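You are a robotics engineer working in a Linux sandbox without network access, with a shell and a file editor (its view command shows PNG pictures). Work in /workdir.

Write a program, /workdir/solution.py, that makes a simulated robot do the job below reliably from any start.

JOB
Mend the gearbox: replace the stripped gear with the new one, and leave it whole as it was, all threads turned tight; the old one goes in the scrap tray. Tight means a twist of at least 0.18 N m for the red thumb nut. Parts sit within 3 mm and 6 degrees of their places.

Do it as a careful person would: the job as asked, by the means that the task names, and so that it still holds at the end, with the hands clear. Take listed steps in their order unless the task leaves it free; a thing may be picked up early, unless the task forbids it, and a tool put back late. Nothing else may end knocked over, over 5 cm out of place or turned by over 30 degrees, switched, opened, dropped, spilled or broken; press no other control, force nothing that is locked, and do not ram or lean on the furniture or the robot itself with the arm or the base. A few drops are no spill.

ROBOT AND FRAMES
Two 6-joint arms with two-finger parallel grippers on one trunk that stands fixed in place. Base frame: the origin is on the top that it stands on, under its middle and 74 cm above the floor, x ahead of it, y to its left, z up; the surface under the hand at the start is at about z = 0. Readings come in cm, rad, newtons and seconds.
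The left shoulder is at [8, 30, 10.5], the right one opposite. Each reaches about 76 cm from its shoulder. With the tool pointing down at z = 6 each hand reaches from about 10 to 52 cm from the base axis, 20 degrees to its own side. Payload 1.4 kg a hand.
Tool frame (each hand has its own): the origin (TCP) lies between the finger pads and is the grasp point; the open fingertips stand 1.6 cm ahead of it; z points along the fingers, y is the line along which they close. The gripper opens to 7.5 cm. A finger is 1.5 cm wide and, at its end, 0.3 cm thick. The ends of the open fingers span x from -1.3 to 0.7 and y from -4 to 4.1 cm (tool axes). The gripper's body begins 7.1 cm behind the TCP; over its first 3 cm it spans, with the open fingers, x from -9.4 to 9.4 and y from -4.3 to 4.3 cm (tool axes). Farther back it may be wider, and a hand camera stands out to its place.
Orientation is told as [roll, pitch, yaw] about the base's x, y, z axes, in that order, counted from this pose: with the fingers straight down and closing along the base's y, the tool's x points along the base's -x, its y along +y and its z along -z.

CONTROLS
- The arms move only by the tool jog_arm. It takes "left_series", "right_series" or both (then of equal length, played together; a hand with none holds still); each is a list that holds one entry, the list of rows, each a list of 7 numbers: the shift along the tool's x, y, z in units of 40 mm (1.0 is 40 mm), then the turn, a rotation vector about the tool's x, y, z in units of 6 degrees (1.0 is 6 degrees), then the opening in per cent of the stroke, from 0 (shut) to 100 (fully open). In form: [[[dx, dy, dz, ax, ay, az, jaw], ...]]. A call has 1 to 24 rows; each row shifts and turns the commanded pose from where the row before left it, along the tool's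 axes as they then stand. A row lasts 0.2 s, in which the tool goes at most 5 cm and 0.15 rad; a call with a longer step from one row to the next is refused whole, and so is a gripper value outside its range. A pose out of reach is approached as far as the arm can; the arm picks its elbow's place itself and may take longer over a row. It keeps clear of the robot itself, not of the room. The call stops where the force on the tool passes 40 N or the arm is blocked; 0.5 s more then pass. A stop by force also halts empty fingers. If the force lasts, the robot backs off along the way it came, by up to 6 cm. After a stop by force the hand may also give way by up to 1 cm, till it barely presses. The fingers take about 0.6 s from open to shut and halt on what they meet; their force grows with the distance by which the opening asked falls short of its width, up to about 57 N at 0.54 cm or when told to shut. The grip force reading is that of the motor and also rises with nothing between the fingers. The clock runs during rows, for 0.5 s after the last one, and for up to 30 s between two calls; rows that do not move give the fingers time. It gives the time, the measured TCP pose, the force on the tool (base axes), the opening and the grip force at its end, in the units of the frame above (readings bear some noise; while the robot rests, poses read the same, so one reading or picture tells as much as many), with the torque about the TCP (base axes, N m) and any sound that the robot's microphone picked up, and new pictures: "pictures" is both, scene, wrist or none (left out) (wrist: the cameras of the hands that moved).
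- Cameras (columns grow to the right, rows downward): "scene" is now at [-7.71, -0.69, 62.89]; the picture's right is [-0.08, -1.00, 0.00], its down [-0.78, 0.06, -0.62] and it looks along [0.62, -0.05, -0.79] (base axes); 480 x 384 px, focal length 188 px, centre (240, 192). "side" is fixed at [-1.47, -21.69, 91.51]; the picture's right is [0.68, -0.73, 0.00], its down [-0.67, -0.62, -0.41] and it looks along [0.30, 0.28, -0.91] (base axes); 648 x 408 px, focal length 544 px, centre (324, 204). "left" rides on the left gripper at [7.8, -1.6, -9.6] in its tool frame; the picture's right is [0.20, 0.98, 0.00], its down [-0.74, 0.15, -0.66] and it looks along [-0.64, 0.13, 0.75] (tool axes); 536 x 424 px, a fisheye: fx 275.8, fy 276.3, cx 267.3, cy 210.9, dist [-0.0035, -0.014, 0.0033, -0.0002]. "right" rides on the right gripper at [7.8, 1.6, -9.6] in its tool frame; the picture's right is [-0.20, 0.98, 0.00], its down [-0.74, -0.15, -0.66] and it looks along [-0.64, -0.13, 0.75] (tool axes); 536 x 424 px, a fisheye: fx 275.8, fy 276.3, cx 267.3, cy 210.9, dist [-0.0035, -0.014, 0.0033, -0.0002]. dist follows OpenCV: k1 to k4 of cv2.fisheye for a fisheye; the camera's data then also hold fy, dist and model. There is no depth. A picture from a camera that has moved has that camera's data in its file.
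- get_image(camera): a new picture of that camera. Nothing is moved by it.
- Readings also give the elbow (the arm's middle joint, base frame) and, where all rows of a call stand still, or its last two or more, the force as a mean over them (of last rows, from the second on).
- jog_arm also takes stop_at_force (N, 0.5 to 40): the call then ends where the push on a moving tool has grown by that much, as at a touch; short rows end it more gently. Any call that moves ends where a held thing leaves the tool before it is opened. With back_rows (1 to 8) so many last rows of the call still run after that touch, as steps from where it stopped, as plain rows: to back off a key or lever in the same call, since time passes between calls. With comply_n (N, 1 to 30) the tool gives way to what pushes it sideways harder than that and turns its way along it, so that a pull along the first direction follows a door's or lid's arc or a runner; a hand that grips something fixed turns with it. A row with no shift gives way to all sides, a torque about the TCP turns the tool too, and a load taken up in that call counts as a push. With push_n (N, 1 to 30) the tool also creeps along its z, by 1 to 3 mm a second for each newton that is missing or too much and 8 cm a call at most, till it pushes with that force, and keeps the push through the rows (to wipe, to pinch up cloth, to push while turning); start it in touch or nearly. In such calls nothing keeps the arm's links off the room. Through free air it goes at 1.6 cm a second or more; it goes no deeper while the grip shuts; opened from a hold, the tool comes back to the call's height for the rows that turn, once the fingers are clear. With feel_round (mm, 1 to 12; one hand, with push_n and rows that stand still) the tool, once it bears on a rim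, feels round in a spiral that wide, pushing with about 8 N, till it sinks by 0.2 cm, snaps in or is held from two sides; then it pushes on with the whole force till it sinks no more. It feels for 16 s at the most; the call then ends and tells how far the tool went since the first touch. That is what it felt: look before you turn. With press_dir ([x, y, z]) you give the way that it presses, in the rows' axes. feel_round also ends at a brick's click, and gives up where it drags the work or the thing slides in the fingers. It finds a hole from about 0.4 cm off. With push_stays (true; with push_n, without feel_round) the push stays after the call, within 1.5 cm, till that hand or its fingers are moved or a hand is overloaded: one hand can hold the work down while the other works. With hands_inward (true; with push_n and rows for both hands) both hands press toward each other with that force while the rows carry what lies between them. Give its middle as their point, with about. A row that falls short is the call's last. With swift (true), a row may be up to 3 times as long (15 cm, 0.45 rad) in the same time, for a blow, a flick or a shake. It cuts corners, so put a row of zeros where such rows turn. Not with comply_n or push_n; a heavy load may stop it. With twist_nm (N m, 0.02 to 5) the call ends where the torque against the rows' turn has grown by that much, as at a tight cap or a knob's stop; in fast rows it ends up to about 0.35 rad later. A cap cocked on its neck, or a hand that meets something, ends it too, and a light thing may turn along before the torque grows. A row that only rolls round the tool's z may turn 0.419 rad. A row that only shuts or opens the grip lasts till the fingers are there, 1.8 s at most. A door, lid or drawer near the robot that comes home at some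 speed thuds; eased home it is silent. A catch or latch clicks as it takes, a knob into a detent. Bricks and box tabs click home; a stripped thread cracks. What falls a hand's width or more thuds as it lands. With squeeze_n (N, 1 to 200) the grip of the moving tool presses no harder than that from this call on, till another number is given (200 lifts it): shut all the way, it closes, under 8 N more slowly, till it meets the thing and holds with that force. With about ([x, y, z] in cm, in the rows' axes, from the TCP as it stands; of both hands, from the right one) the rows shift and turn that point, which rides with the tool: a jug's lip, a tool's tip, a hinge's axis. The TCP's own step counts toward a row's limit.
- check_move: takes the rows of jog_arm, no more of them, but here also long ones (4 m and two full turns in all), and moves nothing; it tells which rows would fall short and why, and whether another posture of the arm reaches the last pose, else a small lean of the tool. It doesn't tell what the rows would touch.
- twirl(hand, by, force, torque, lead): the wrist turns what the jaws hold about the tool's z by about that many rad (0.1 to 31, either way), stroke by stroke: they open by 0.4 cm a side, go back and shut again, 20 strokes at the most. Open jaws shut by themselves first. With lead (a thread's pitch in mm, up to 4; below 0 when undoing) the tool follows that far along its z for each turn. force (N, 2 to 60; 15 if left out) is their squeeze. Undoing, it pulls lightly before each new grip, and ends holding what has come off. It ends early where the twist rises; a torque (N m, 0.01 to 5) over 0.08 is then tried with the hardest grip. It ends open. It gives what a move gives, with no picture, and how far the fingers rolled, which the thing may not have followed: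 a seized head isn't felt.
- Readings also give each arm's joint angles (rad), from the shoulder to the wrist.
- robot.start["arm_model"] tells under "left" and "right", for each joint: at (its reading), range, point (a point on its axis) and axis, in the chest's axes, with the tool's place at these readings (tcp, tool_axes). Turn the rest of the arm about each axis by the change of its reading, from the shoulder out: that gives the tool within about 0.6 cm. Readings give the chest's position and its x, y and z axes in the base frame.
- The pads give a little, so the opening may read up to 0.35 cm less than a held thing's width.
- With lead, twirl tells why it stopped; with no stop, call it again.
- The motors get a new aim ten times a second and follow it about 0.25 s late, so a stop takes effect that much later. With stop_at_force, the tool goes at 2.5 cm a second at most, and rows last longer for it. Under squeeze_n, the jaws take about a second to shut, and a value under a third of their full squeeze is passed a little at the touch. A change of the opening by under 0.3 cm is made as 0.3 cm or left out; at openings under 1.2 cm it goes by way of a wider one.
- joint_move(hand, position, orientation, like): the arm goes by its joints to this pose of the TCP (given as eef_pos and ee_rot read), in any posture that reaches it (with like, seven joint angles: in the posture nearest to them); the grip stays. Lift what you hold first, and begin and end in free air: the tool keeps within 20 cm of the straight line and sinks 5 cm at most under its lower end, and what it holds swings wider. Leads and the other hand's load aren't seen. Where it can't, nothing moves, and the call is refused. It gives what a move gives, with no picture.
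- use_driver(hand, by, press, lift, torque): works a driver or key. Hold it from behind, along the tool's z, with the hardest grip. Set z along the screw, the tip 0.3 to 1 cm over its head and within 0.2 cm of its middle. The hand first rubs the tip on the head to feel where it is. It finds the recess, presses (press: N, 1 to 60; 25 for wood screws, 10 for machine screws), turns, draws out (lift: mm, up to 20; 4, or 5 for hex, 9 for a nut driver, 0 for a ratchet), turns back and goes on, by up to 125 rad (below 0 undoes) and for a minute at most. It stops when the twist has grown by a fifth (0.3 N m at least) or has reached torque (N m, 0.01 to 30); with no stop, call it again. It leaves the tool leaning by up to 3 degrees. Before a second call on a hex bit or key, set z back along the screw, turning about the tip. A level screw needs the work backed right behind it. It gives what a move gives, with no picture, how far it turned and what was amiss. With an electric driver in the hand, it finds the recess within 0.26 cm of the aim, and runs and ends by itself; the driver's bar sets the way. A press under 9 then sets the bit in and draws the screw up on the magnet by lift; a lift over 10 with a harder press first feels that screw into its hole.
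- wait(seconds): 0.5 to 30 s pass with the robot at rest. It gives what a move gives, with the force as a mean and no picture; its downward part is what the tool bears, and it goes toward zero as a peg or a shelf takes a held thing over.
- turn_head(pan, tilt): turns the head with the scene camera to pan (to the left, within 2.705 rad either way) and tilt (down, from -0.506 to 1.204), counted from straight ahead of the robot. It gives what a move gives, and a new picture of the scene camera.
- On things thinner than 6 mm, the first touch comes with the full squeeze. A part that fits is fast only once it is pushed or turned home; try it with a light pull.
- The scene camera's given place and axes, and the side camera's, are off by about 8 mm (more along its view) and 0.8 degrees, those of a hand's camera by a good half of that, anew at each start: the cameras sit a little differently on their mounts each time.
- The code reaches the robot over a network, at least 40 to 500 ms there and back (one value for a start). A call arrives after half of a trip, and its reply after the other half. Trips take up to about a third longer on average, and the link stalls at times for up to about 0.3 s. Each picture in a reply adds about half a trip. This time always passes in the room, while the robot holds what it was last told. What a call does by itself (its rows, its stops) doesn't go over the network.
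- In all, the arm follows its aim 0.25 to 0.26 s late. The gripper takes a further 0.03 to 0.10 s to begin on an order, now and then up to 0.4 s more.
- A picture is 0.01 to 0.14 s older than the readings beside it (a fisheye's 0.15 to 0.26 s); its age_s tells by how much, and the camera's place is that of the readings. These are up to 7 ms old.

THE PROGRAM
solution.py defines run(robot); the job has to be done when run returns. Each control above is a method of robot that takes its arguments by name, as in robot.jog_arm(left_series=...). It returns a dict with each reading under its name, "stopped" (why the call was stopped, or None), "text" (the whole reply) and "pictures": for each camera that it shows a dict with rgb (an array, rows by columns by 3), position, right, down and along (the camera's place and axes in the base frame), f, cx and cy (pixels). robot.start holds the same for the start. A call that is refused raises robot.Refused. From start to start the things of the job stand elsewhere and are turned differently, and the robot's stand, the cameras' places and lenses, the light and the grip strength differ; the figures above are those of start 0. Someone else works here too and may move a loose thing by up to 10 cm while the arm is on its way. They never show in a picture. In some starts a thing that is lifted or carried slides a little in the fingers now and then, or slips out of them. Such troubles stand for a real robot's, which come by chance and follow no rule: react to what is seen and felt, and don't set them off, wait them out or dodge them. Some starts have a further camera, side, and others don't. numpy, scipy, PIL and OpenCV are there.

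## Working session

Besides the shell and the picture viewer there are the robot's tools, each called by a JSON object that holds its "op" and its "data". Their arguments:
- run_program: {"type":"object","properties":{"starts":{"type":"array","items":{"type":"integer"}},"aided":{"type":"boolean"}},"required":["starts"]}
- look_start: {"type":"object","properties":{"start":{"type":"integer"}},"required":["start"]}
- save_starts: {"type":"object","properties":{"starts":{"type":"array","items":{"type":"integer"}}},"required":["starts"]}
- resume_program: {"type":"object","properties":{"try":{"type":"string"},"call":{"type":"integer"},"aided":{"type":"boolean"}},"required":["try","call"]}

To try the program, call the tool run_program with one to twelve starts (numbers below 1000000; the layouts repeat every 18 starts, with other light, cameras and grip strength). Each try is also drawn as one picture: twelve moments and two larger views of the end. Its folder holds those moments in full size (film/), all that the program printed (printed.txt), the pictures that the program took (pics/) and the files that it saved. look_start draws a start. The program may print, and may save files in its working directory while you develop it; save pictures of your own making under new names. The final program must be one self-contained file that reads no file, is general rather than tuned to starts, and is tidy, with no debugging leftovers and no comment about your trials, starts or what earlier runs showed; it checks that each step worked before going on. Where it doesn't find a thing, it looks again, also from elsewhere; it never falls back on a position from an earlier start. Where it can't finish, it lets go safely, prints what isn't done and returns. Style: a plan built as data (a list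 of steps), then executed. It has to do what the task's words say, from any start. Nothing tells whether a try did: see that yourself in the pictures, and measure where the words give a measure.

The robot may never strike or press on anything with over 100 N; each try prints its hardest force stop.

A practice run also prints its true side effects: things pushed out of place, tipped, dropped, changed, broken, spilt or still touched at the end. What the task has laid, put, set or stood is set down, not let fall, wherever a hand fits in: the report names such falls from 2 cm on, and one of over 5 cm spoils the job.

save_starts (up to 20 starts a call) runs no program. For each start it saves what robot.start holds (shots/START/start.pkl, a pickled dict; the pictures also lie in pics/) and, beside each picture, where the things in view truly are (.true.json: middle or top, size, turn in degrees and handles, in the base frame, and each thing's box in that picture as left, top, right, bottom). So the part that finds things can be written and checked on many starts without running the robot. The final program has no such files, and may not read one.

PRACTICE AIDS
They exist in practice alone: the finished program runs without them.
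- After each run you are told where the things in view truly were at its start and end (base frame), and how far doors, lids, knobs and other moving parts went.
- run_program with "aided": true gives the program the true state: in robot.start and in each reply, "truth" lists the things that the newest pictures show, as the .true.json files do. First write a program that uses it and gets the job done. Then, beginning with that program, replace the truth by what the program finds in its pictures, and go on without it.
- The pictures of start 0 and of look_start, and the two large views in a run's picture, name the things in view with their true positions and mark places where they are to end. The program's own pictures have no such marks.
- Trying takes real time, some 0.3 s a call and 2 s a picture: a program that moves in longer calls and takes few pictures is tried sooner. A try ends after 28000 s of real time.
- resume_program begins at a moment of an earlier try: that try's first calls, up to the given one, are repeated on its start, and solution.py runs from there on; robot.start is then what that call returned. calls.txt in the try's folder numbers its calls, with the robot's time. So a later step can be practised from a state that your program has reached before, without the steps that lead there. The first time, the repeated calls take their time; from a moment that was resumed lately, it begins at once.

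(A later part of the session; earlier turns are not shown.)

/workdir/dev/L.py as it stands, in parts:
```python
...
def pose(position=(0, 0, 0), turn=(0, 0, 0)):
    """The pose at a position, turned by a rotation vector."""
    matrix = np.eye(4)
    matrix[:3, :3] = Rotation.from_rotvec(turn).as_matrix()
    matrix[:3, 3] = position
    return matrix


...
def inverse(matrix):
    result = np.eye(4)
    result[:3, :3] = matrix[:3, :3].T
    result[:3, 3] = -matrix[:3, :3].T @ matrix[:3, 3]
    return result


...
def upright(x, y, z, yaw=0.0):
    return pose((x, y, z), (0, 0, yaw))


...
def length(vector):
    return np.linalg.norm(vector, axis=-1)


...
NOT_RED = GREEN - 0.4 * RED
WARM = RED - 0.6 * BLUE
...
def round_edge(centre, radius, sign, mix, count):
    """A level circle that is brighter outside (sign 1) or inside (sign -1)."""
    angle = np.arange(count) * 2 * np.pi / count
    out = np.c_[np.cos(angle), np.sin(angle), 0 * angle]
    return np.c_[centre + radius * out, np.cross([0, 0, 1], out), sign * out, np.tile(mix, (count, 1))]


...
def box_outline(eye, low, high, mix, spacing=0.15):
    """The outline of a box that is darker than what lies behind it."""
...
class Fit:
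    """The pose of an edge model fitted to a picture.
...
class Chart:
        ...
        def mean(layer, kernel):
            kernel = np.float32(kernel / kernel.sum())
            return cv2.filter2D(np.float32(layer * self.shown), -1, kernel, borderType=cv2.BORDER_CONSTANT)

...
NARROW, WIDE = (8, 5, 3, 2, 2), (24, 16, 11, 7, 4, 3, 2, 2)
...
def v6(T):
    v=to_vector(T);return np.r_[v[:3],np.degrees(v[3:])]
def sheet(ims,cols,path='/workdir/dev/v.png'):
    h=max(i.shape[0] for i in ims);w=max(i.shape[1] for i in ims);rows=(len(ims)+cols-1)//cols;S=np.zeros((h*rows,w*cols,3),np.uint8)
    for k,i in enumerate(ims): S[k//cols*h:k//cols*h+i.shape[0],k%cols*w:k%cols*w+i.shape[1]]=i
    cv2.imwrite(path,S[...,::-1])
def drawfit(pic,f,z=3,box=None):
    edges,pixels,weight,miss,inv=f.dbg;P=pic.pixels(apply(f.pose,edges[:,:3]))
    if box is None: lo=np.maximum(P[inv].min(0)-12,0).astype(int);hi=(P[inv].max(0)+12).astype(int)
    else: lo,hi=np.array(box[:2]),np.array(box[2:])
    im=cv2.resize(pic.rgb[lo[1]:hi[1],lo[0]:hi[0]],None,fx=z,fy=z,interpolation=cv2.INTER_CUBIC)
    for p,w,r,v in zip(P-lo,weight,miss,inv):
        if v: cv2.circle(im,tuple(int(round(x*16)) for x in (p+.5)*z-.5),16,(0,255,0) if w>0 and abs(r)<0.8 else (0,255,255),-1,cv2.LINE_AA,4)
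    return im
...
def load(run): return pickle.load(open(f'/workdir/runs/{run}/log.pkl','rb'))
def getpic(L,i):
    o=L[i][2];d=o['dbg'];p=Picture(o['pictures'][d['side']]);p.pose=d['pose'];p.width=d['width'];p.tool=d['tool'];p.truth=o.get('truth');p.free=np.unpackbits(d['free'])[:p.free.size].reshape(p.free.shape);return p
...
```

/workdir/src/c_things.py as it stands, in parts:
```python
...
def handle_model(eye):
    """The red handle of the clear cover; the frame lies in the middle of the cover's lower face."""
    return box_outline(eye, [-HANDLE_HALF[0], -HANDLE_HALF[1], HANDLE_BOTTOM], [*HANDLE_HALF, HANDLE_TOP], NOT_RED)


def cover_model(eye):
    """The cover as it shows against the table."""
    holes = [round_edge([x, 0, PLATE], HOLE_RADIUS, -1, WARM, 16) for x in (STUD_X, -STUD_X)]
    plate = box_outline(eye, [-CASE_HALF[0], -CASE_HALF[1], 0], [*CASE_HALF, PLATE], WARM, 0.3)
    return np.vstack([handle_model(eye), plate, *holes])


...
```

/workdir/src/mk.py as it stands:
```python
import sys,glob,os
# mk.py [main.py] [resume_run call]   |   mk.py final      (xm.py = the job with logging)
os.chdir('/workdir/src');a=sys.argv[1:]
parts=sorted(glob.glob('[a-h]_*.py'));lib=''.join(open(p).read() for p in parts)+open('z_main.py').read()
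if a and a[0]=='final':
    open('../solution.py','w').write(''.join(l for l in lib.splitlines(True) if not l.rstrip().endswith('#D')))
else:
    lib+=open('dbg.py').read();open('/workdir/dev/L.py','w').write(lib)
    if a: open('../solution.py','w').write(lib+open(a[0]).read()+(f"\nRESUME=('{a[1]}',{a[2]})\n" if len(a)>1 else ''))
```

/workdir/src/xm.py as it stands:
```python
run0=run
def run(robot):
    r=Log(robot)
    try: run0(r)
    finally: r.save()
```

```bash
cd /workdir; cat src/g_steps.py
```

```text
# --------------------------------------------------------- getting ready

def survey(job):
    """Find the gearbox, the tray, the new gear and the free room with the head's camera."""
    for picture in job.scene_pictures():
        chart = Chart(picture, 0, (24, 0), (20, 25), 1.0)
        table = commonest_chroma(chart.colours[chart.shown])
        seen = []
        for thing, least in ((job.case, 0.45), (job.tray, 0.4), (job.new, 0.2)):
            thing.pose = None
            for score, place in thing.sightings(picture, table, 0.2, WORK_CENTRE, WORK_HALF):
                if score > least and not any(other.hides(place[None, :3, 3], picture)[0] for other in seen):
                    thing.pose = place
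                    seen.append(thing)
                    note("survey", thing.name, score, err(thing, place))  #D
                    break
        if job.case in seen:
            job.room = Room(picture, table, seen)
        if len(seen) == 3:
            return
    if job.case not in seen:
        raise Trouble("the gearbox is not in sight")


def draw_back(job):
    job.make_way()


def calibrate(job, hand):
    """Find how the hand's camera and joints are off, from several views of the gearbox."""
    job.hover(hand, job.case.pose)
    if not job.spot(job.case, hand.look(), 0.15):
        job.seek(job.case)
        job.hover(hand, job.case.pose)
    distance, bearing, _ = hand.chain.polar(job.case.pose)
    pictures, views = [], []
    for roll, nearer, height in ((1.0, 0, 11), (0.4, 2, 13), (-0.2, 5, 12), (-0.9, 1, 11.5), (1.5, 3, 12), (0, 9, 13)):
        position = hand.chain.position(np.clip(distance - nearer, 17, 39 + 3 * abs(roll)), bearing, height)
        goal = pointing_down(*position, bearing - roll * hand.chain.mirror)
        if len(views) < 4 and hand.allows(goal):
            hand.travel(goal)
            picture = hand.look()
            if job.spot(job.case, picture, 0.15):
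                pictures.append(picture)
                views.append((hand.joints(), inverse(picture.pose) @ job.case.pose))
    if len(views) < 3:
        raise Trouble("too few good views of the gearbox")
    if hand.fit_mount(pictures) < 0.5:
        raise Trouble("the fingers do not show clearly")
    if hand.fit_offset(views, upright(*job.case.pose[:2, 3], 0, yaw_of(job.case.pose))) > 5:
        raise Trouble("the views of the gearbox do not agree")
    job.case.pose = hand.pose_at(views[-1][0]) @ hand.mount @ views[-1][1]


# -------------------------------------------------- picking and setting down

PITCH = 0.1
REACH = 47.0


def opening(part):
    return part.kind.width + 1.5


def crosswise(poses):
    """A cost for tool poses in the gearbox's frame that look along it and see little of its ends."""
    return np.array([0.6 * some[0, 0] ** 2 for some in poses])


def grasps(part):
    return [pointing_down(0, 0, part.kind.grip_z, turn) for turn in (ALL_ROUND if part.round else (0, np.pi))]


def follow_up(job, hand, thing):
    """Look once more from close by. Returns the picture."""
    before, picture = thing.pose, hand.look()
    if not job.spot(thing, picture) or apart(before, thing.pose) > 1:
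        raise Trouble(f"the {thing.name} is not where it was")
    return picture


def close_on(hand, part, squeeze):
    width = hand.grip(0, squeeze)
    if abs(width - part.kind.width) > 0.35:
        raise Trouble(f"the fingers closed to {width:.1f} cm on the {part.name}")


def take_up(hand, part, place):
    """Note that the hand holds a part that was at this place."""
    held = inverse(hand.tool()) @ place
    turn = 0 if part.round or held[1, 1] > 0 else np.pi
    part.held = pose((held[0, 3], 0, held[2, 3])) @ inverse(pointing_down(0, 0, 0, turn))
    part.fitted, hand.load = False, part


def pick(job, part, hand):
    job.make_way(hand)
    hand.grip(opening(part))
    if part.fitted:
        anchor, options = job.case, [part.seat @ grasp for grasp in grasps(part)]
        option = job.approach(hand, anchor, options, crosswise(options))
    else:
        anchor, options = part, grasps(part)
        seated = job.case.pose @ part.seat
        later = 0.0 if part.round else np.minimum([hand.strain(seated @ grasp) for grasp in options], 10)
        option = job.approach(hand, anchor, options, later)
    hand.move(raised(anchor.pose @ option, 1.8), 1.2)
    follow_up(job, hand, anchor)
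    goal = anchor.pose @ option
    hand.move(goal, 0.5)
    hand.settle(goal, 0.07, 4)
    if hand.tool()[2, 3] > goal[2, 3] + 0.5:
        raise Trouble(f"the fingers do not get down beside the {part.name}")
    close_on(hand, part, 200)
    take_up(hand, part, job.where(part))
    hand.move(raised(goal, 3.2), 0.4)


def hold(job, part, hand):
    """See to it that the hand holds the part."""
    if hand.load is part:
        return
    if not part.fitted:
        if part.pose is None:
            job.seek(part)
        other = job.nearest_hand(part.pose)
        if other is not hand and (other.load is part or hand.chain.polar(part.pose)[0] > REACH):
            hold(job, part, other)
            park(job, other, list(job.hands.values()))
    if part.fitted and part.kind is NUT:
        unscrew(job, part, hand)
    else:
        pick(job, part, hand)


def let_go(hand):
    part = hand.load
    hand.relax()
    hand.grip(opening(part))
    part.pose = levelled(hand.tool() @ part.held)
    part.held = hand.load = None
    hand.lift(2.5, 0.7)


def set_down(job, hand, place):
    """Lower the load to a place on a level surface and let go."""
    part = hand.load
    hand.travel(raised(place, 2) @ inverse(part.held))
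    job.watch(hand, hand.look())
    hand.move(raised(place, -0.4) @ inverse(part.held), 0.4)
    height = (hand.tool() @ part.held)[2, 3] - place[2, 3]
    note("set down", part.name, height, hand.reading("force"))  #D
    if height > 0.9:
        raise Trouble(f"something is in the way of the {part.name}")
    let_go(hand)


def free_places(job, part, hands):
    """Places where a part can lie clear of everything else, best first."""
    points = job.room.chart.points[::2, ::2][job.room.flat[::2, ::2] > min(part.kind.half)]
    for hand in hands:
        distance = length(points[:, :2] - hand.chain.foot)
        points = points[(distance > 17) & (distance < 42) & (points[:, 0] > 11)]
    turns = [0] if part.round else ALL_ROUND[:12]
    places = np.array([upright(*point, turn) for point in points for turn in turns]).reshape(-1, 4, 4)
    half = part.kind.half
    outline = [(x, y, 0) for x in np.linspace(-half[0], half[0], 15) for y in (-half[1], 0, half[1])]
    others = job.lying(part)
    cramped = job.room.crowding(places, outline, job.room.flat, others, 2.0)
    costs = 3 * cramped + 0.3 * job.room.crowding(places, outline, job.room.open, others, 5.0)
    costs += 0.03 * length(places[:, :2, 3] - (job.case.pose @ part.seat)[:2, 3])
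    if part.round and job.cover.fitted:
        costs += 0.3 * np.maximum(0, 18 - np.abs(places[:, 1, 3] - job.case.pose[1, 3]))
    note("places", part.name, len(places), np.sort(costs)[:1])  #D
    return [places[index] for index in np.argsort(costs) if cramped[index] < 1]


def park(job, hand, hands):
    """Set the hand's load down on a free place that all of these hands reach."""
    part, tried = hand.load, []
    for place in free_places(job, part, hands):
        if len(tried) < 12 and all(apart(place, other) > 3 for other in tried):
            tried.append(place)
            options = [place @ upright(0, 0, 0, turn) for turn in (ALL_ROUND[::2] if part.round else (0, np.pi))]
            try:
                place = options[job.choose(hand, [option @ inverse(part.held) for option in options])]
                set_down(job, hand, place)
            except Trouble:
                job.recover()
                if hand.load is None:
                    raise
            else:
                return
    raise Trouble(f"there is no room for the {part.name}")


# ------------------------------------------------------------------ threads

TIGHT = 0.3


def over_stud(job, hand, nut):
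    """Bring the tool over a nut's stud. Returns the yaws between which it can roll there."""
    options = [nut.seat @ grasp for grasp in grasps(nut)]
    option = job.approach(hand, job.case, options, crosswise(options))
    return hand.sweep(upright_tool(job.case.pose @ option))


def upright_tool(goal):
    return pointing_down(*goal[:3, 3], yaw_of(goal))


def at_stud(job, nut, height, yaw):
    """The tool's pose for a nut whose lower face is at this height on its stud."""
    return pointing_down(*apply(job.case.pose, [*nut.seat[:2, 3], height + NUT.grip_z]), yaw)


def nut_height(job, nut, picture):
    """How high a nut sits on its stud, or None if it is not there."""
    guess = job.case.pose @ raised(nut.seat, 0.2)
    fits = filter(None, [job.fit(nut, picture, guess, reaches, 0.03) for reaches in (NARROW, WIDE)])
    places = [inverse(job.case.pose) @ fit.pose for fit in sorted(fits, key=lambda fit: -fit.count)]
    return places[0][2, 3] if places and apart(places[0], nut.seat) < 0.4 else None


def straddle(job, hand, nut, end):
    """Put the open fingers round a nut on its stud, at one end of their roll."""
    job.make_way(hand)
    hand.grip(opening(nut))
    sweep = over_stud(job, hand, nut)
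    hand.travel(at_stud(job, nut, COVER_TOP + 2, np.mean(sweep)))
    height = nut_height(job, nut, follow_up(job, hand, job.case))
    if height is None:
        raise Trouble(f"the {nut.name} does not show on its stud")
    hand.move(at_stud(job, nut, height + 2, sweep[end]), 1)
    hand.move(at_stud(job, nut, height, sweep[end]), 0.6)
    return sweep, height


def comes_away(hand):
    """Pull lightly. If what the hand holds stays, so does the hand."""
    start, before = hand.pose_at(hand.goal), hand.tool()[2, 3]
    hand.move(raised(upright_tool(start), before + 1.1 - start[2, 3]), 0.4)
    note("pull", hand.tool()[2, 3] - before, hand.reading("force"))  #D
    if hand.tool()[2, 3] - before > 0.65:
        return True
    hand.move(start, 0.6)
    return False


def unscrew(job, nut, hand):
    """Undo a nut stroke by stroke; the hand ends holding it."""
    (low, high), height = straddle(job, hand, nut, 0)
    note("unscrew", nut.name, np.degrees(high - low), height)  #D
    while height < STUD_TOP + 0.4:
        hand.settle(at_stud(job, nut, min(height, STUD_TOP), low), 0.12, 1)
        close_on(hand, nut, 30)
        hand.roll(low - high)
        height += PITCH * (high - low) / (2 * np.pi)
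        if height > STUD_TOP - 0.25 and comes_away(hand):
            note("off at", height)  #D
            close_on(hand, nut, 200)
            take_up(hand, nut, hand.tool() @ inverse(grasps(nut)[0]))
            return
        hand.grip(NUT.width + 1.2)
        hand.roll(high - low)
    raise Trouble(f"the {nut.name} does not come off")


def start_thread(job, nut, hand):
    """Set a nut on its stud and turn it until the thread has taken."""
    hold(job, nut, hand)
    low, high = over_stud(job, hand, nut)
    turn = high - yaw_of(job.case.pose @ nut.seat @ inverse(nut.held))
    top = line_up(job, hand, raised(nut.seat, STUD_TOP - COVER_TOP) @ upright(0, 0, 0, turn), 0.35)
    hand.move(raised(top, -0.7), 0.25)
    hand.roll(high - low, 0.2)
    if comes_away(hand):
        raise Trouble(f"the {nut.name} has not taken the thread")
    let_go(hand)
    nut.fitted = True


def run_down(job, nut, hand):
    """Turn a nut stroke by stroke until it meets the cover."""
    (low, high), height = straddle(job, hand, nut, 1)
    note("run down", nut.name, np.degrees(high - low), height)  #D
    while height > COVER_TOP - 0.4:
        hand.settle(at_stud(job, nut, max(height, COVER_TOP), high), 0.12, 1)
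        close_on(hand, nut, 30)
        stopped = hand.roll(high - low, 0.2, twist_nm=0.1)
        note("stroke", height, hand.reading("ft_torque")[2], hand.reading("force"))  #D
        hand.grip(NUT.width + 1.2)
        if stopped:
            return
        height -= PITCH * (high - low) / (2 * np.pi)
        hand.roll(low - high)
    raise Trouble(f"the {nut.name} does not come down")


def tighten(job, nut):
    """Twist a nut with the hardest grip until it no longer gives."""
    hand = job.nearest_hand(job.where(nut))
    (low, high), height = straddle(job, hand, nut, 1)
    start = at_stud(job, nut, COVER_TOP, min(high, (low + high) / 2 + 0.4))
    for _ in range(4):
        hand.move(start, 0.5)
        hand.settle(start, 0.08, 3)
        close_on(hand, nut, 200)
        before = yaw_of(hand.tool())
        stopped = hand.roll(min(0.8, high - low), 0.035, twist_nm=TIGHT)
        given = wrap(before - yaw_of(hand.tool()))
        note("twist", given, hand.reading("ft_torque")[2], stopped is not None, tr("nut", "case"))  #D
        hand.grip(opening(nut))
        if stopped and given < 0.1:
            hand.lift(2)
            height = nut_height(job, nut, follow_up(job, hand, job.case))
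            if height is None or height > COVER_TOP + 0.25:
                raise Trouble(f"the {nut.name} is tight but not down on the cover")
            return
    raise Trouble(f"the {nut.name} does not get tight")


# ------------------------------------------------------------ fitting parts

def line_up(job, hand, seat, height):
    """Hold the load just over a pose in the gearbox's frame. Returns the tool's pose with the load there."""
    part = hand.load
    for attempt in range(4):
        goal = job.case.pose @ seat @ inverse(part.held)
        hand.travel(raised(goal, height))
        hand.settle(raised(goal, height), 0.05)
        job.watch(hand, follow_up(job, hand, job.case))
        miss = apart(hand.tool() @ part.held, job.case.pose @ raised(seat, height))
        note("line up", miss, err(part, hand.tool() @ part.held), err(job.case, job.case.pose))  #D
        if miss < 0.08 + 0.03 * attempt:
            break
    return job.case.pose @ seat @ inverse(part.held)


def press_home(job, hand, seat, clearance, wiggle):
    """Push the load down onto its seat; where it rests on something, try again a little beside."""
    part = hand.load
    for x, y in ((0, 0), (0, 0), (0.15, 0), (-0.15, 0), (0, 0.15), (0, -0.15), (0.3, 0), (-0.3, 0)):
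        home = line_up(job, hand, pose((x, y, 0)) @ seat, clearance + 0.3)
        hand.move(raised(home, -0.8), 0.25)
        for turn in (0, wiggle, -2 * wiggle, wiggle):
            if turn:
                hand.roll(turn, 0.04)
            note("press", hand.tool()[2, 3] - home[2, 3], hand.reading("force"))  #D
            if hand.tool()[2, 3] - home[2, 3] < 0.25:
                let_go(hand)
                return
        hand.move(raised(home, clearance + 0.6), 0.4)
    raise Trouble(f"the {part.name} does not go down onto its seat")


def check_seated(job, hand, part):
    picture = follow_up(job, hand, job.case)
    part.pose = job.case.pose @ part.seat
    if not job.spot(part, picture):
        raise Trouble(f"the {part.name} does not show on its seat")
    off = inverse(job.case.pose @ part.seat) @ part.pose
    note("seated", part.name, v6(off))  #D
    if length(off[:2, 3]) > 0.3 or off[2, 3] > 0.35:
        raise Trouble(f"the {part.name} is not on its seat")
    part.fitted = True


# ----------------------------------------------------------------- the steps

def set_aside(job, part):
    hand = job.nearest_hand(job.where(part)) if part.held is None else next(
        hand for hand in job.hands.values() if hand.load is part)
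    hold(job, part, hand)
    park(job, hand, [hand])


def tell_ends_apart(job):
    """The gearbox is alike from both ends, but for its gears: see on which side the stripped one is."""
    hand = job.nearest_hand(job.case.pose, job.tray.pose)
    options = [pointing_down(0, 0, 9, turn) for turn in ALL_ROUND]
    job.approach(hand, job.case, options, 3 * crosswise(options))
    picture = follow_up(job, hand, job.case)
    flips = [upright(0, 0, 0, turn) for turn in (0, np.pi)]
    fits = [job.fit(job.old, picture, job.case.pose @ flip @ job.old.seat, NARROW, 0.03) for flip in flips]
    counts = [fit.count if fit else 0 for fit in fits]
    if max(counts) == 0:
        raise Trouble("the stripped gear does not show")
    flip = flips[int(np.argmax(counts))]
    job.case.pose = job.case.pose @ flip
    for part in (job.cover, *job.nuts):
        part.seat = flip @ part.seat


def scrap(job, part):
    if job.tray.pose is None:
        job.seek(job.tray)
    hand = job.nearest_hand(job.tray.pose)
    hold(job, part, hand)
    floor = upright(0, 0, 0.4)
    option = job.approach(hand, job.tray, [floor @ upright(0, 0, 0, turn) @ inverse(part.held) for turn in ALL_ROUND])
    set_down(job, hand, job.tray.pose @ option @ part.held)
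    hand.lift(4)
    picture = hand.look()
    if not job.spot(job.tray, picture) or not job.tray.covers(part.pose):
        raise Trouble(f"the {part.name} is not in the tray")


def meshing_turn(job, hand, picture):
    """How to turn the held gear in the gearbox's frame so that its teeth fall between the large gear's."""
    large, clear = tooth_phase(picture, job.case.pose @ upright(GEARS[2][0], 0, WELL_FLOOR), 26, 2.65, 0.4, -BLUE)
    own, own_clear = tooth_phase(picture, hand.tool() @ hand.load.held, 22, 2.0, GEAR_DISC, RED)
    note("teeth", np.degrees([large, own]), clear, own_clear)  #D
    return np.pi / 22 - 26 / 22 * large - own


def fit_gear(job, gear):
    if gear.pose is None:
        job.seek(gear)
    hand = job.nearest_hand(job.case.pose, gear.pose)
    hold(job, gear, hand)
    options = [gear.seat @ upright(0, 0, 0, turn) @ inverse(gear.held) for turn in ALL_ROUND]
    seat = job.approach(hand, job.case, options, crosswise(options)) @ gear.held
    picture = follow_up(job, hand, job.case)
    job.watch(hand, picture)
    turn = wrap(meshing_turn(job, hand, picture) - yaw_of(seat), 2 * np.pi / 22)
    press_home(job, hand, gear.seat @ upright(0, 0, 0, yaw_of(seat) + turn), GEAR_HEIGHT, 0.12)
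    check_seated(job, hand, gear)


def fit_cover(job, cover):
    hand = job.nearest_hand(job.case.pose, cover.pose)
    hold(job, cover, hand)
    options = [cover.seat @ upright(0, 0, 0, turn) @ inverse(cover.held) for turn in (0, np.pi)]
    seat = job.approach(hand, job.case, options, np.array([0, 15])) @ cover.held
    press_home(job, hand, seat, STUD_TOP - CASE_TOP, 0.02)
    cover.seat = seat
    check_seated(job, hand, cover)


def screw_on(job, nut):
    hand = job.nearest_hand(job.case.pose @ nut.seat)
    if not nut.fitted:
        start_thread(job, nut, hand)
    run_down(job, nut, hand)
```

```bash
cd /workdir; cat dev/t4.py; cat dev/t2.py dev/t3.py dev/rep.py dev/show.py; ls runs; nproc; free -g
```

```text
from L import *
import L as M
data=[]
for run,idx,k in (('013_start1',(312,315),'cover'),('013_start13',(234,327,330),'cover'),('012_start1',(197,201,304,308,314),'cover')):
    L=load(run)
    for i in idx:
        i=min([j for j,l in enumerate(L) if 'dbg' in l[2]],key=lambda j:abs(j-i));p=getpic(L,i)
        t=[t for t in p.truth if 'cover' in t['name']][0];G=upright(*t['centre'][:2],t['foot_top_z'][0],np.radians(t['yaw']))
        f=Fit(p,G,handle_model,[1,1,.3,.02,.02,.05],WIDE);f=Fit(p,f.pose,cover_model,[1,1,1,.1,.1,.1],WIDE);print(i,f.count,round(f.share,2),round(f.cost,2),v6(inverse(G)@f.pose).round(2));data.append((p,f))
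sheet([drawfit(p,f,1.5,(100,0,400,300)) for p,f in data[:8]],4)
for name,vals in (('PLATE',(.3,.4,.5)),('HOLE_RADIUS',(.34,.37,.4,.43)),('HANDLE_TOP',(2.15,2.23,2.3))):
    old=getattr(M,name)
    for v in vals:
        setattr(M,name,v);print(name,v,np.mean([Fit(p,f.pose,cover_model,[1,1,1,.1,.1,.1],(3,2,2,2)).cost for p,f in data]).round(3),end='; ')
    setattr(M,name,old)
from L import *
import sys
L=load(sys.argv[1]);side=sys.argv[2]
for i in range(int(sys.argv[3]),int(sys.argv[4])+1):
    n,k,o=L[i]
    if side+'_eef_pos' not in o: print(i,n);continue
    r=k.get(side+'_series',[[]])[0]
    print(i,n,len(r),'jaw',round(r[-1][6]) if r else '',{a:b for a,b in k.items() if 'series' not in a},o[side+'_eef_pos'],'w',o[side+'_width'],'F',o[side+'_force'],o['time_s'],(o['stopped'] or '')[:60])
from L import *
import sys
L=load(sys.argv[1]);last=None
for i in range(int(sys.argv[3]),int(sys.argv[4])+1):
    for t in L[i][2].get('truth') or []:
        if sys.argv[2] in t['name'] and 'centre' in t:
            v=(t['centre'],t['yaw'],t['tilt'])
            if v!=last: print(i,L[i][0][:4],*v,end=' | ')
            last=v
# offline replay of solution.py against a logged run; re-saves the log with fresh dbg info
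import sys,os,pickle
run=sys.argv[1];g={};exec(open('/workdir/solution.py').read(),g)
n=len(pickle.load(open(f'/workdir/runs/{run}/log.pkl','rb')))-1;g['RESUME']=(run,int(sys.argv[2]) if len(sys.argv)>2 else n)
class End(BaseException): pass
class R:
    class Refused(Exception): pass
    def __getattr__(s,k):
        def f(**a): raise End()
        return f
os.makedirs('/workdir/runs/rep',exist_ok=True);os.chdir('/workdir/runs/rep')
try: g['run'](R())
except End: print('end of log')
from L import *
import sys,os
# show.py run cols idx[:x0,y0,x1,y1[,zoom]] ...
if os.path.exists('v.png'): os.remove('v.png')
L=pickle.load(open(f'/workdir/runs/{sys.argv[1]}/log.pkl','rb'));ims=[];has=[i for i,l in enumerate(L) if l[2].get('pictures')];c0=None
for a in sys.argv[3:]:
    i,*c=a.split(':');i=min(has,key=lambda j:abs(j-int(i)));im=list(L[i][2]['pictures'].values())[0]['rgb']
    c=c0=c if c!=[''] else c0
    if c:
        c=list(map(float,c[0].split(',')));z=c[4] if len(c)>4 else 1;c=list(map(int,c));im=cv2.resize(im[c[1]:c[3],c[0]:c[2]],None,fx=z,fy=z,interpolation=cv2.INTER_CUBIC)
    im=im.copy();cv2.putText(im,str(i),(3,14),0,.5,(255,255,0),1);ims.append(im)
sheet(ims,int(sys.argv[2]))
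002_start1
003_start0
004_start1
004_start13
004_start16
005_start1
006_start1
007_start1
008_start1
009_start1
010_start1
011_start1
012_start1
013_start1
013_start13
013_start3
rep
2
               total        used        free      shared  buff/cache   available
Mem:               3           0           3           0           0           3
Swap:              0           0           0
```

```bash
cd /workdir; python3 src/mk.py xm.py; cd dev; cat > t5.py <<'E'
from L import *
import L as M
data=[]
for run in ('013_start1','013_start13','013_start3'):
    L=load(run)
    for i,l in enumerate(L[:420]):
        if 'dbg' not in l[2] or not l[2].get('truth'): continue
        p=getpic(L,i);t=[t for t in p.truth if 'cover' in t['name'] and 'centre' in t]
        if not t: continue
        t=t[0]
        if t['tilt'] and t['tilt']>3: continue
        c=[c for c in p.truth if 'case' in c['name']]
        if c and length(np.array(c[0]['centre'][:2])-t['centre'][:2])<10: continue
        G=upright(*t['centre'][:2],t['foot_top_z'][0],np.radians(t['yaw']))
        if length(p.pose[:3,3]-G[:3,3])>26: continue
        f=Fit(p,G,cover_model,[1,1,1,.05,.05,.05],WIDE)
        if f.count>120: print(run,i,f.count,round(f.share,2),round(f.cost,2),v6(inverse(G)@f.pose).round(2),t['foot_top_z']);data.append((p,f))
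import pickle;pickle.dump([(p,f.pose) for p,f in data],open('/tmp/cov.pkl','wb'))
E
python3 t5.py
```

```text
013_start1 215 150 0.73 0.25 [ 0.14  0.04  0.26 -0.56 -0.14  0.03] [1.6, 4.0]
013_start1 312 230 0.85 0.24 [ 0.33  0.14  0.27 -0.61 -0.72  0.02] [0.0, 2.3]
013_start1 315 178 0.79 0.24 [ 0.17  0.03  0.21 -0.24 -0.27  0.11] [0.0, 2.3]
013_start13 234 132 0.71 0.22 [ 0.15 -0.57  0.42 -0.92 -0.4  -0.06] [1.6, 4.2]
013_start13 327 231 0.89 0.18 [ 0.08 -0.42  0.38 -0.99  0.33  0.1 ] [0.0, 2.3]
013_start13 330 193 0.77 0.23 [ 0.11 -0.39  0.28 -0.52  0.49 -0.38] [0.0, 2.3]
```

```bash
cd /workdir/dev; cat > t6.py <<'E'
from L import *
data=pickle.load(open('/tmp/cov.pkl','rb'))
def mk(P):
    def model(eye):
        hs=[round_edge([x,0,P['hz']],P['hr'],-1,WARM,16) for x in (P['sx'],-P['sx'])]
        return np.vstack([box_outline(eye,[-P['hx'],-P['hy'],P['hb']],[P['hx'],P['hy'],P['ht']],NOT_RED),box_outline(eye,[-9.6,-P['py'],0],[9.6,P['py'],P['pl']],WARM,.3),*hs])
    return model
P=dict(hz=.5,hr=.37,sx=8.4,hx=1.97,hy=.56,hb=.5,ht=2.3,py=3.7,pl=.5)
def cost(P): 
    F=[Fit(p,G,mk(P),[1,1,1,.1,.1,.1],(4,3,2,2,2)) for p,G in data];return np.mean([f.cost for f in F]),F
best,F=cost(P);print(best)
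for it in range(3):
    for k in P:
        for d in (.04,-.04) if it<2 else (.02,-.02):
            while 1:
                Q=dict(P);Q[k]+=d;c,FF=cost(Q)
                if c<best-.001: best,P,F=c,Q,FF
                else: break
    print(round(best,3),{k:round(v,2) for k,v in P.items()})
for (p,G),f in zip(data,F): print(f.count,round(f.share,2),v6(inverse(G)@f.pose).round(2))
sheet([drawfit(p,f,2,(120,0,420,260)) for (p,G),f in zip(data,F)],3)
E
python3 t6.py; grep -h "fit gearbox" ../runs/013_start1/notes.txt | awk 'NR%9==0' | cut -c1-120
```

```text
0.18204598711524453
0.149 {'hz': 0.5, 'hr': 0.37, 'sx': 8.4, 'hx': 1.93, 'hy': 0.56, 'hb': 0.5, 'ht': 2.3, 'py': 3.7, 'pl': 0.5}
0.149 {'hz': 0.5, 'hr': 0.37, 'sx': 8.4, 'hx': 1.93, 'hy': 0.56, 'hb': 0.5, 'ht': 2.3, 'py': 3.7, 'pl': 0.5}
0.148 {'hz': 0.5, 'hr': 0.37, 'sx': 8.4, 'hx': 1.93, 'hy': 0.56, 'hb': 0.5, 'ht': 2.3, 'py': 3.7, 'pl': 0.52}
163 0.95 [ 0.    0.   -0.12  0.03  0.01  0.  ]
233 0.83 [ 0.01  0.   -0.13  0.21  0.09  0.02]
186 0.87 [ 0.   -0.   -0.13  0.16  0.    0.03]
146 0.95 [ 0.02 -0.   -0.13  0.26  0.06  0.02]
232 0.91 [ 0.01  0.   -0.12  0.28  0.03 -0.01]
189 0.83 [ 0.02 -0.   -0.12  0.2   0.07  0.04]
[13] fit gearbox 52 0.22 [26.28 10.26 -0.45 -3.15 5.38 -5.27] e[5.28 13.46 -0.45] y81
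[34] fit gearbox 221 0.94 [21.24 -3.39 1.08 -0.06 1.88 -85.84] e[0.24 -0.19 1.08] y0
[51] fit gearbox 221 0.92 [21.23 -3.50 -0.25 -0.42 0.00 -86.76] e[0.23 -0.30 -0.25] y-1
[204] fit gearbox 240 0.85 [21.28 -3.41 0.09 0.15 -0.19 -86.74] e[0.28 -0.21 0.09] y-1
[234] fit gearbox 251 0.82 [20.83 -3.41 0.05 -0.11 -1.05 -86.65] e[-0.17 -0.21 0.05] y-1
[287] fit gearbox 272 0.95 [21.09 -3.36 -0.03 -0.04 -0.09 -86.57] e[0.09 -0.16 -0.03] y-1
[326] fit gearbox 265 0.84 [21.15 -3.33 0.09 0.14 -0.02 -86.51] e[0.15 -0.13 0.09] y-1
[382] fit gearbox 242 0.76 [21.17 -3.27 0.11 0.31 0.01 -86.70] e[0.17 -0.07 0.11] y-1
[436] fit gearbox 239 0.85 [21.06 -3.33 0.11 0.28 -0.09 -86.32] e[0.06 -0.13 0.11] y-0
[496] fit gearbox 240 0.75 [20.94 -3.44 -0.23 -0.41 0.04 -86.55] e[-0.06 -0.24 -0.23] y-1
[545] fit gearbox 239 0.79 [21.07 -3.33 0.15 0.24 -0.09 -86.23] e[0.07 -0.13 0.15] y-0
[603] fit gearbox 234 0.84 [20.98 -3.12 0.13 0.51 0.34 -86.37] e[-0.02 0.08 0.13] y-0
[645] fit gearbox 244 0.79 [21.09 -3.32 0.14 0.21 -0.12 -86.38] e[0.09 -0.12 0.14] y-0
[705] fit gearbox 241 0.76 [21.22 -3.44 0.14 0.12 -0.16 -86.56] e[0.22 -0.24 0.14] y-1
[759] fit gearbox 243 0.79 [21.25 -3.44 0.14 0.15 -0.29 -86.74] e[0.25 -0.24 0.14] y-1
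[819] fit gearbox 245 0.77 [21.27 -3.44 0.14 0.25 -0.29 -86.55] e[0.27 -0.24 0.14] y-1
[868] fit gearbox 248 0.80 [21.20 -3.40 0.14 0.05 -0.02 -86.50] e[0.20 -0.20 0.14] y-1
[921] fit gearbox 272 0.91 [21.07 -3.51 0.17 -0.28 -0.20 -86.34] e[0.07 -0.31 0.17] y-0
[965] fit gearbox 246 0.77 [21.18 -3.29 0.16 0.38 -0.04 -86.40] e[0.18 -0.09 0.16] y-0
[1030] fit gearbox 248 0.76 [21.18 -3.25 0.11 0.30 -0.17 -86.40] e[0.18 -0.05 0.11] y-0
[1079] fit gearbox 251 0.79 [21.00 -3.08 0.08 0.38 0.31 -86.45] e[-0.00 0.12 0.08] y-0
[1139] fit gearbox 247 0.77 [21.38 -3.26 0.14 0.61 -0.23 -86.74] e[0.38 -0.06 0.14] y-1
[1188] fit gearbox 244 0.77 [21.21 -3.37 0.13 0.08 0.11 -86.62] e[0.21 -0.17 0.13] y-1
[1242] fit gearbox 282 0.82 [20.93 -3.41 -0.19 -0.45 0.26 -86.51] e[-0.17 -0.21 -0.19] y-1
[1284] fit gearbox 245 0.72 [21.02 -3.25 -0.04 -0.07 0.21 -86.55] e[0.02 -0.05 -0.04] y-1
[1338] fit gearbox 250 0.74 [21.18 -3.39 0.03 0.04 -0.17 -86.48] e[0.18 -0.19 0.03] y-0
[1384] fit gearbox 248 0.77 [21.30 -3.52 0.21 0.16 -0.33 -86.68] e[0.30 -0.32 0.21] y-1
[1449] fit gearbox 287 0.84 [21.07 -3.62 -0.15 -0.41 -0.20 -86.47] e[-0.03 -0.42 -0.15] y-0
[1498] fit gearbox 244 0.76 [21.07 -3.38 0.17 -0.01 -0.09 -86.46] e[0.07 -0.18 0.17] y-0
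[1549] fit gearbox 265 0.84 [21.13 -3.44 0.16 0.17 -0.14 -86.34] e[0.03 -0.24 0.16] y-0
[1591] fit gearbox 245 0.79 [21.23 -3.37 0.06 0.02 -0.30 -86.55] e[0.13 -0.17 0.06] y-1
[1651] fit gearbox 245 0.76 [21.27 -3.24 0.15 0.39 0.19 -86.69] e[0.17 -0.04 0.15] y-1
[1700] fit gearbox 248 0.82 [21.32 -3.51 0.17 0.16 -0.27 -86.62] e[0.22 -0.31 0.17] y-1
[1765] fit gearbox 248 0.72 [21.26 -3.39 0.07 0.11 -0.35 -86.33] e[0.16 -0.19 0.07] y1
[1814] fit gearbox 262 0.84 [21.17 -3.35 0.16 0.19 0.20 -86.67] e[0.07 -0.15 0.16] y0
[1875] fit gearbox 243 0.85 [21.17 -3.50 0.22 0.28 -0.26 -86.23] e[0.07 -0.30 0.22] y1
```

View /workdir/dev/v.png

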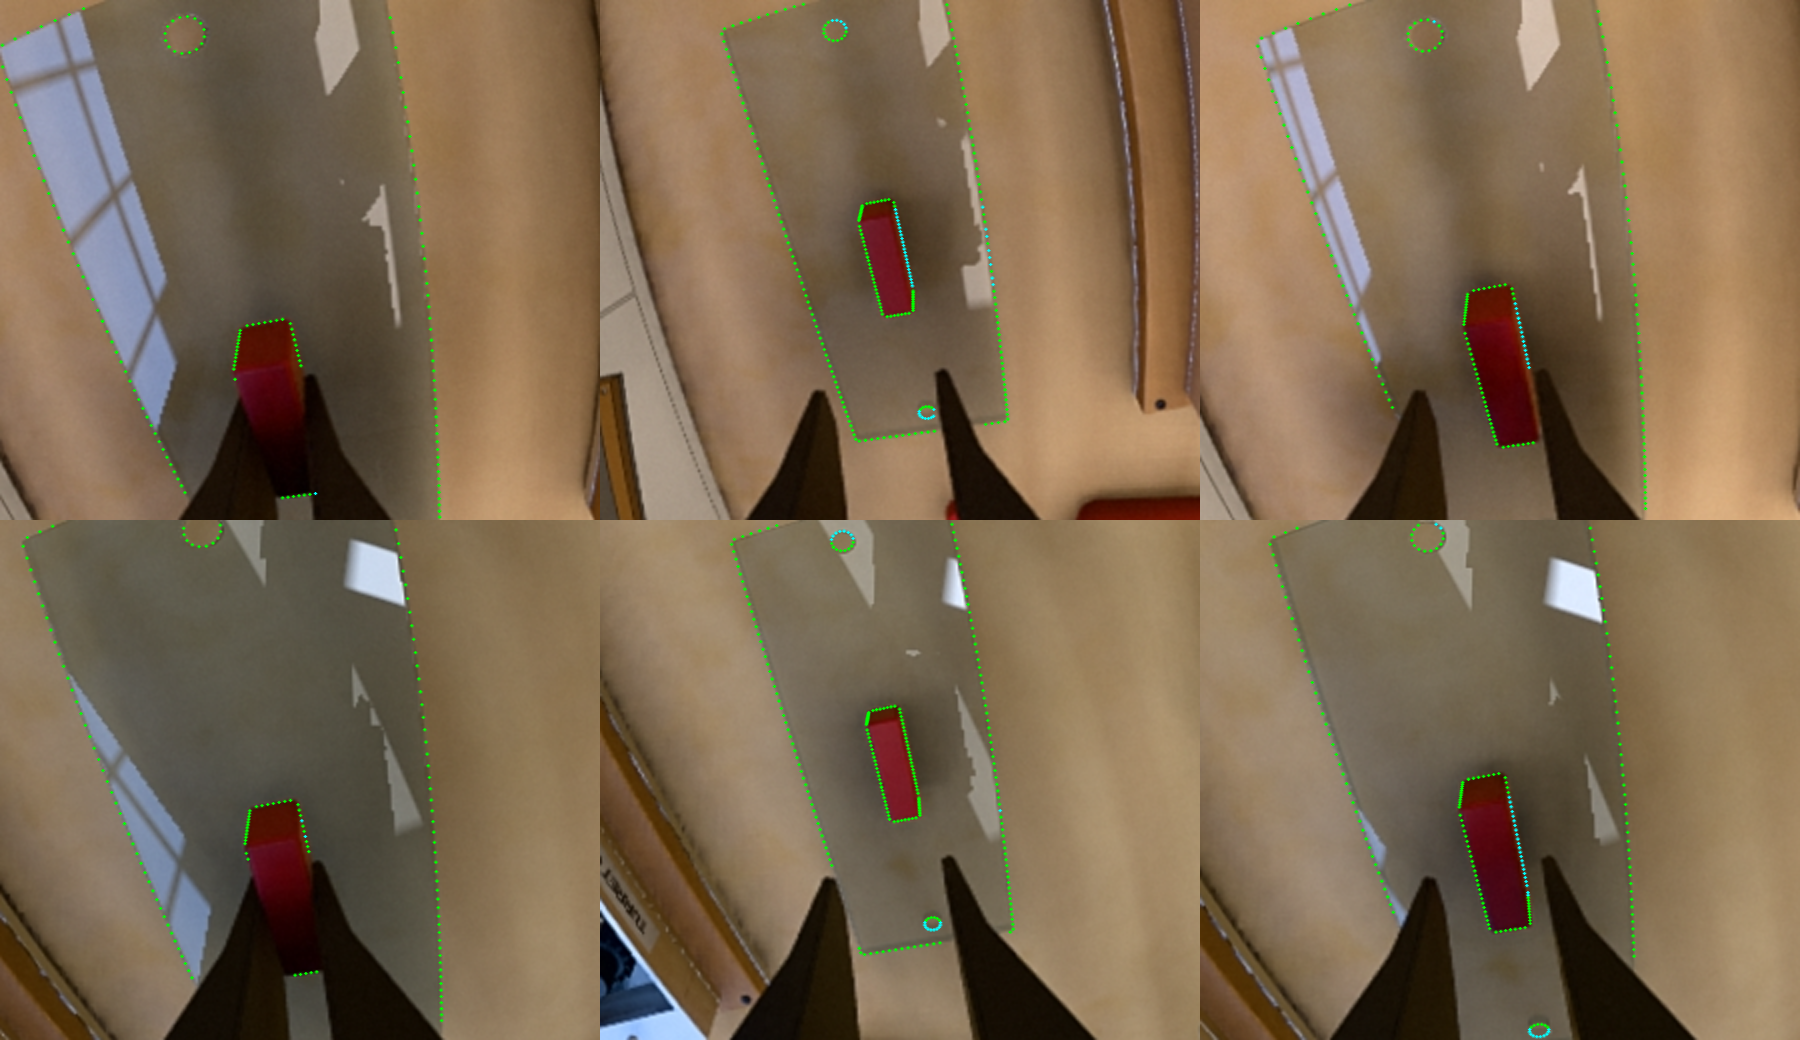

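```bash
cd /workdir; sed -i 's/^PLATE, HOLE_RADIUS = .*/COVER_PLATE, HOLE_RADIUS = 0.5, 0.37/; s/^HANDLE_HALF, HANDLE_BOTTOM, HANDLE_TOP = .*/HANDLE_HALF, HANDLE_TOP = (1.94, 0.56), 2.3/; s/HANDLE_BOTTOM\]/COVER_PLATE]/; s/\[x, 0, PLATE\]/[x, 0, COVER_PLATE]/; s/\[\*CASE_HALF, PLATE\]/[*CASE_HALF, COVER_PLATE]/' src/c_things.py; python3 src/mk.py xm.py; grep -n "watch cover" runs/013_start13/notes.txt runs/013_start1/notes.txt | head -8 | cut -c1-220; cd dev; python3 show.py 013_start13 3 340:100,0,420,280,2 345: 352: ; python3 - <<'E'
from L import *
a=cv2.imread('v.png');import os
os.system('python3 show.py 013_start1 3 322:100,0,420,280,2 326: 333:');b=cv2.imread('v.png');cv2.imwrite('v.png',np.vstack([a,b]))
E
```

```text
runs/013_start13/notes.txt:107:[234] watch cover 30 0.38 30 0.38 [0.01 0.05 -0.03 -0.05 -0.05 0.04] [-0.00 0.06 -0.09 -0.16 -1.13 0.02] e[-0.52 0.08 0.25] y0 tilt1
runs/013_start13/notes.txt:172:[352] watch cover 17 0.44 35 0.79 [0.01 0.07 0.00 -0.03 0.01 0.05] [0.05 0.08 -0.29 0.53 0.78 -0.27] e[-0.43 0.04 0.37] y-0 tilt2
runs/013_start13/notes.txt:177:[363] watch cover 35 0.71 36 0.79 [-0.01 0.01 -0.02 0.01 -0.03 -0.04] [-0.07 0.05 -0.09 0.13 0.72 -0.63] e[-0.35 -0.06 0.34] y-0 tilt2
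runs/013_start1/notes.txt:99:[215] watch cover 30 0.69 35 1.00 [-0.02 0.01 0.02 -0.05 -0.01 0.04] [0.12 -0.04 0.16 -1.19 -5.46 0.47] e[0.04 -0.15 0.17] y0
runs/013_start1/notes.txt:178:[337] watch cover 19 0.42 29 0.96 [0.02 0.04 -0.00 -0.06 0.02 0.08] [0.35 -0.09 1.10 0.95 4.62 -0.28] e[0.02 -0.43 1.05] y-1 tilt1
runs/013_start1/notes.txt:183:[348] watch cover 25 0.73 25 0.73 [0.01 0.00 -0.00 0.04 -0.02 0.01] [0.02 0.01 -0.08 -0.02 -2.33 0.29] e[-0.01 -0.55 1.88] y-1 tilt5
runs/013_start1/notes.txt:188:[355] watch cover 25 0.73 25 0.73 [-0.00 -0.00 -0.00 0.03 -0.02 -0.00] [-0.03 0.02 -0.14 -0.05 -1.50 0.17] e[-0.05 -0.44 1.80] y-0 tilt5
runs/013_start1/notes.txt:197:[371] watch cover 25 0.73 26 0.73 [-0.00 0.00 -0.00 0.05 -0.03 -0.01] [-0.01 0.02 -0.12 0.02 -1.98 0.22] e[0.01 -0.45 1.73] y-1 tilt4
```

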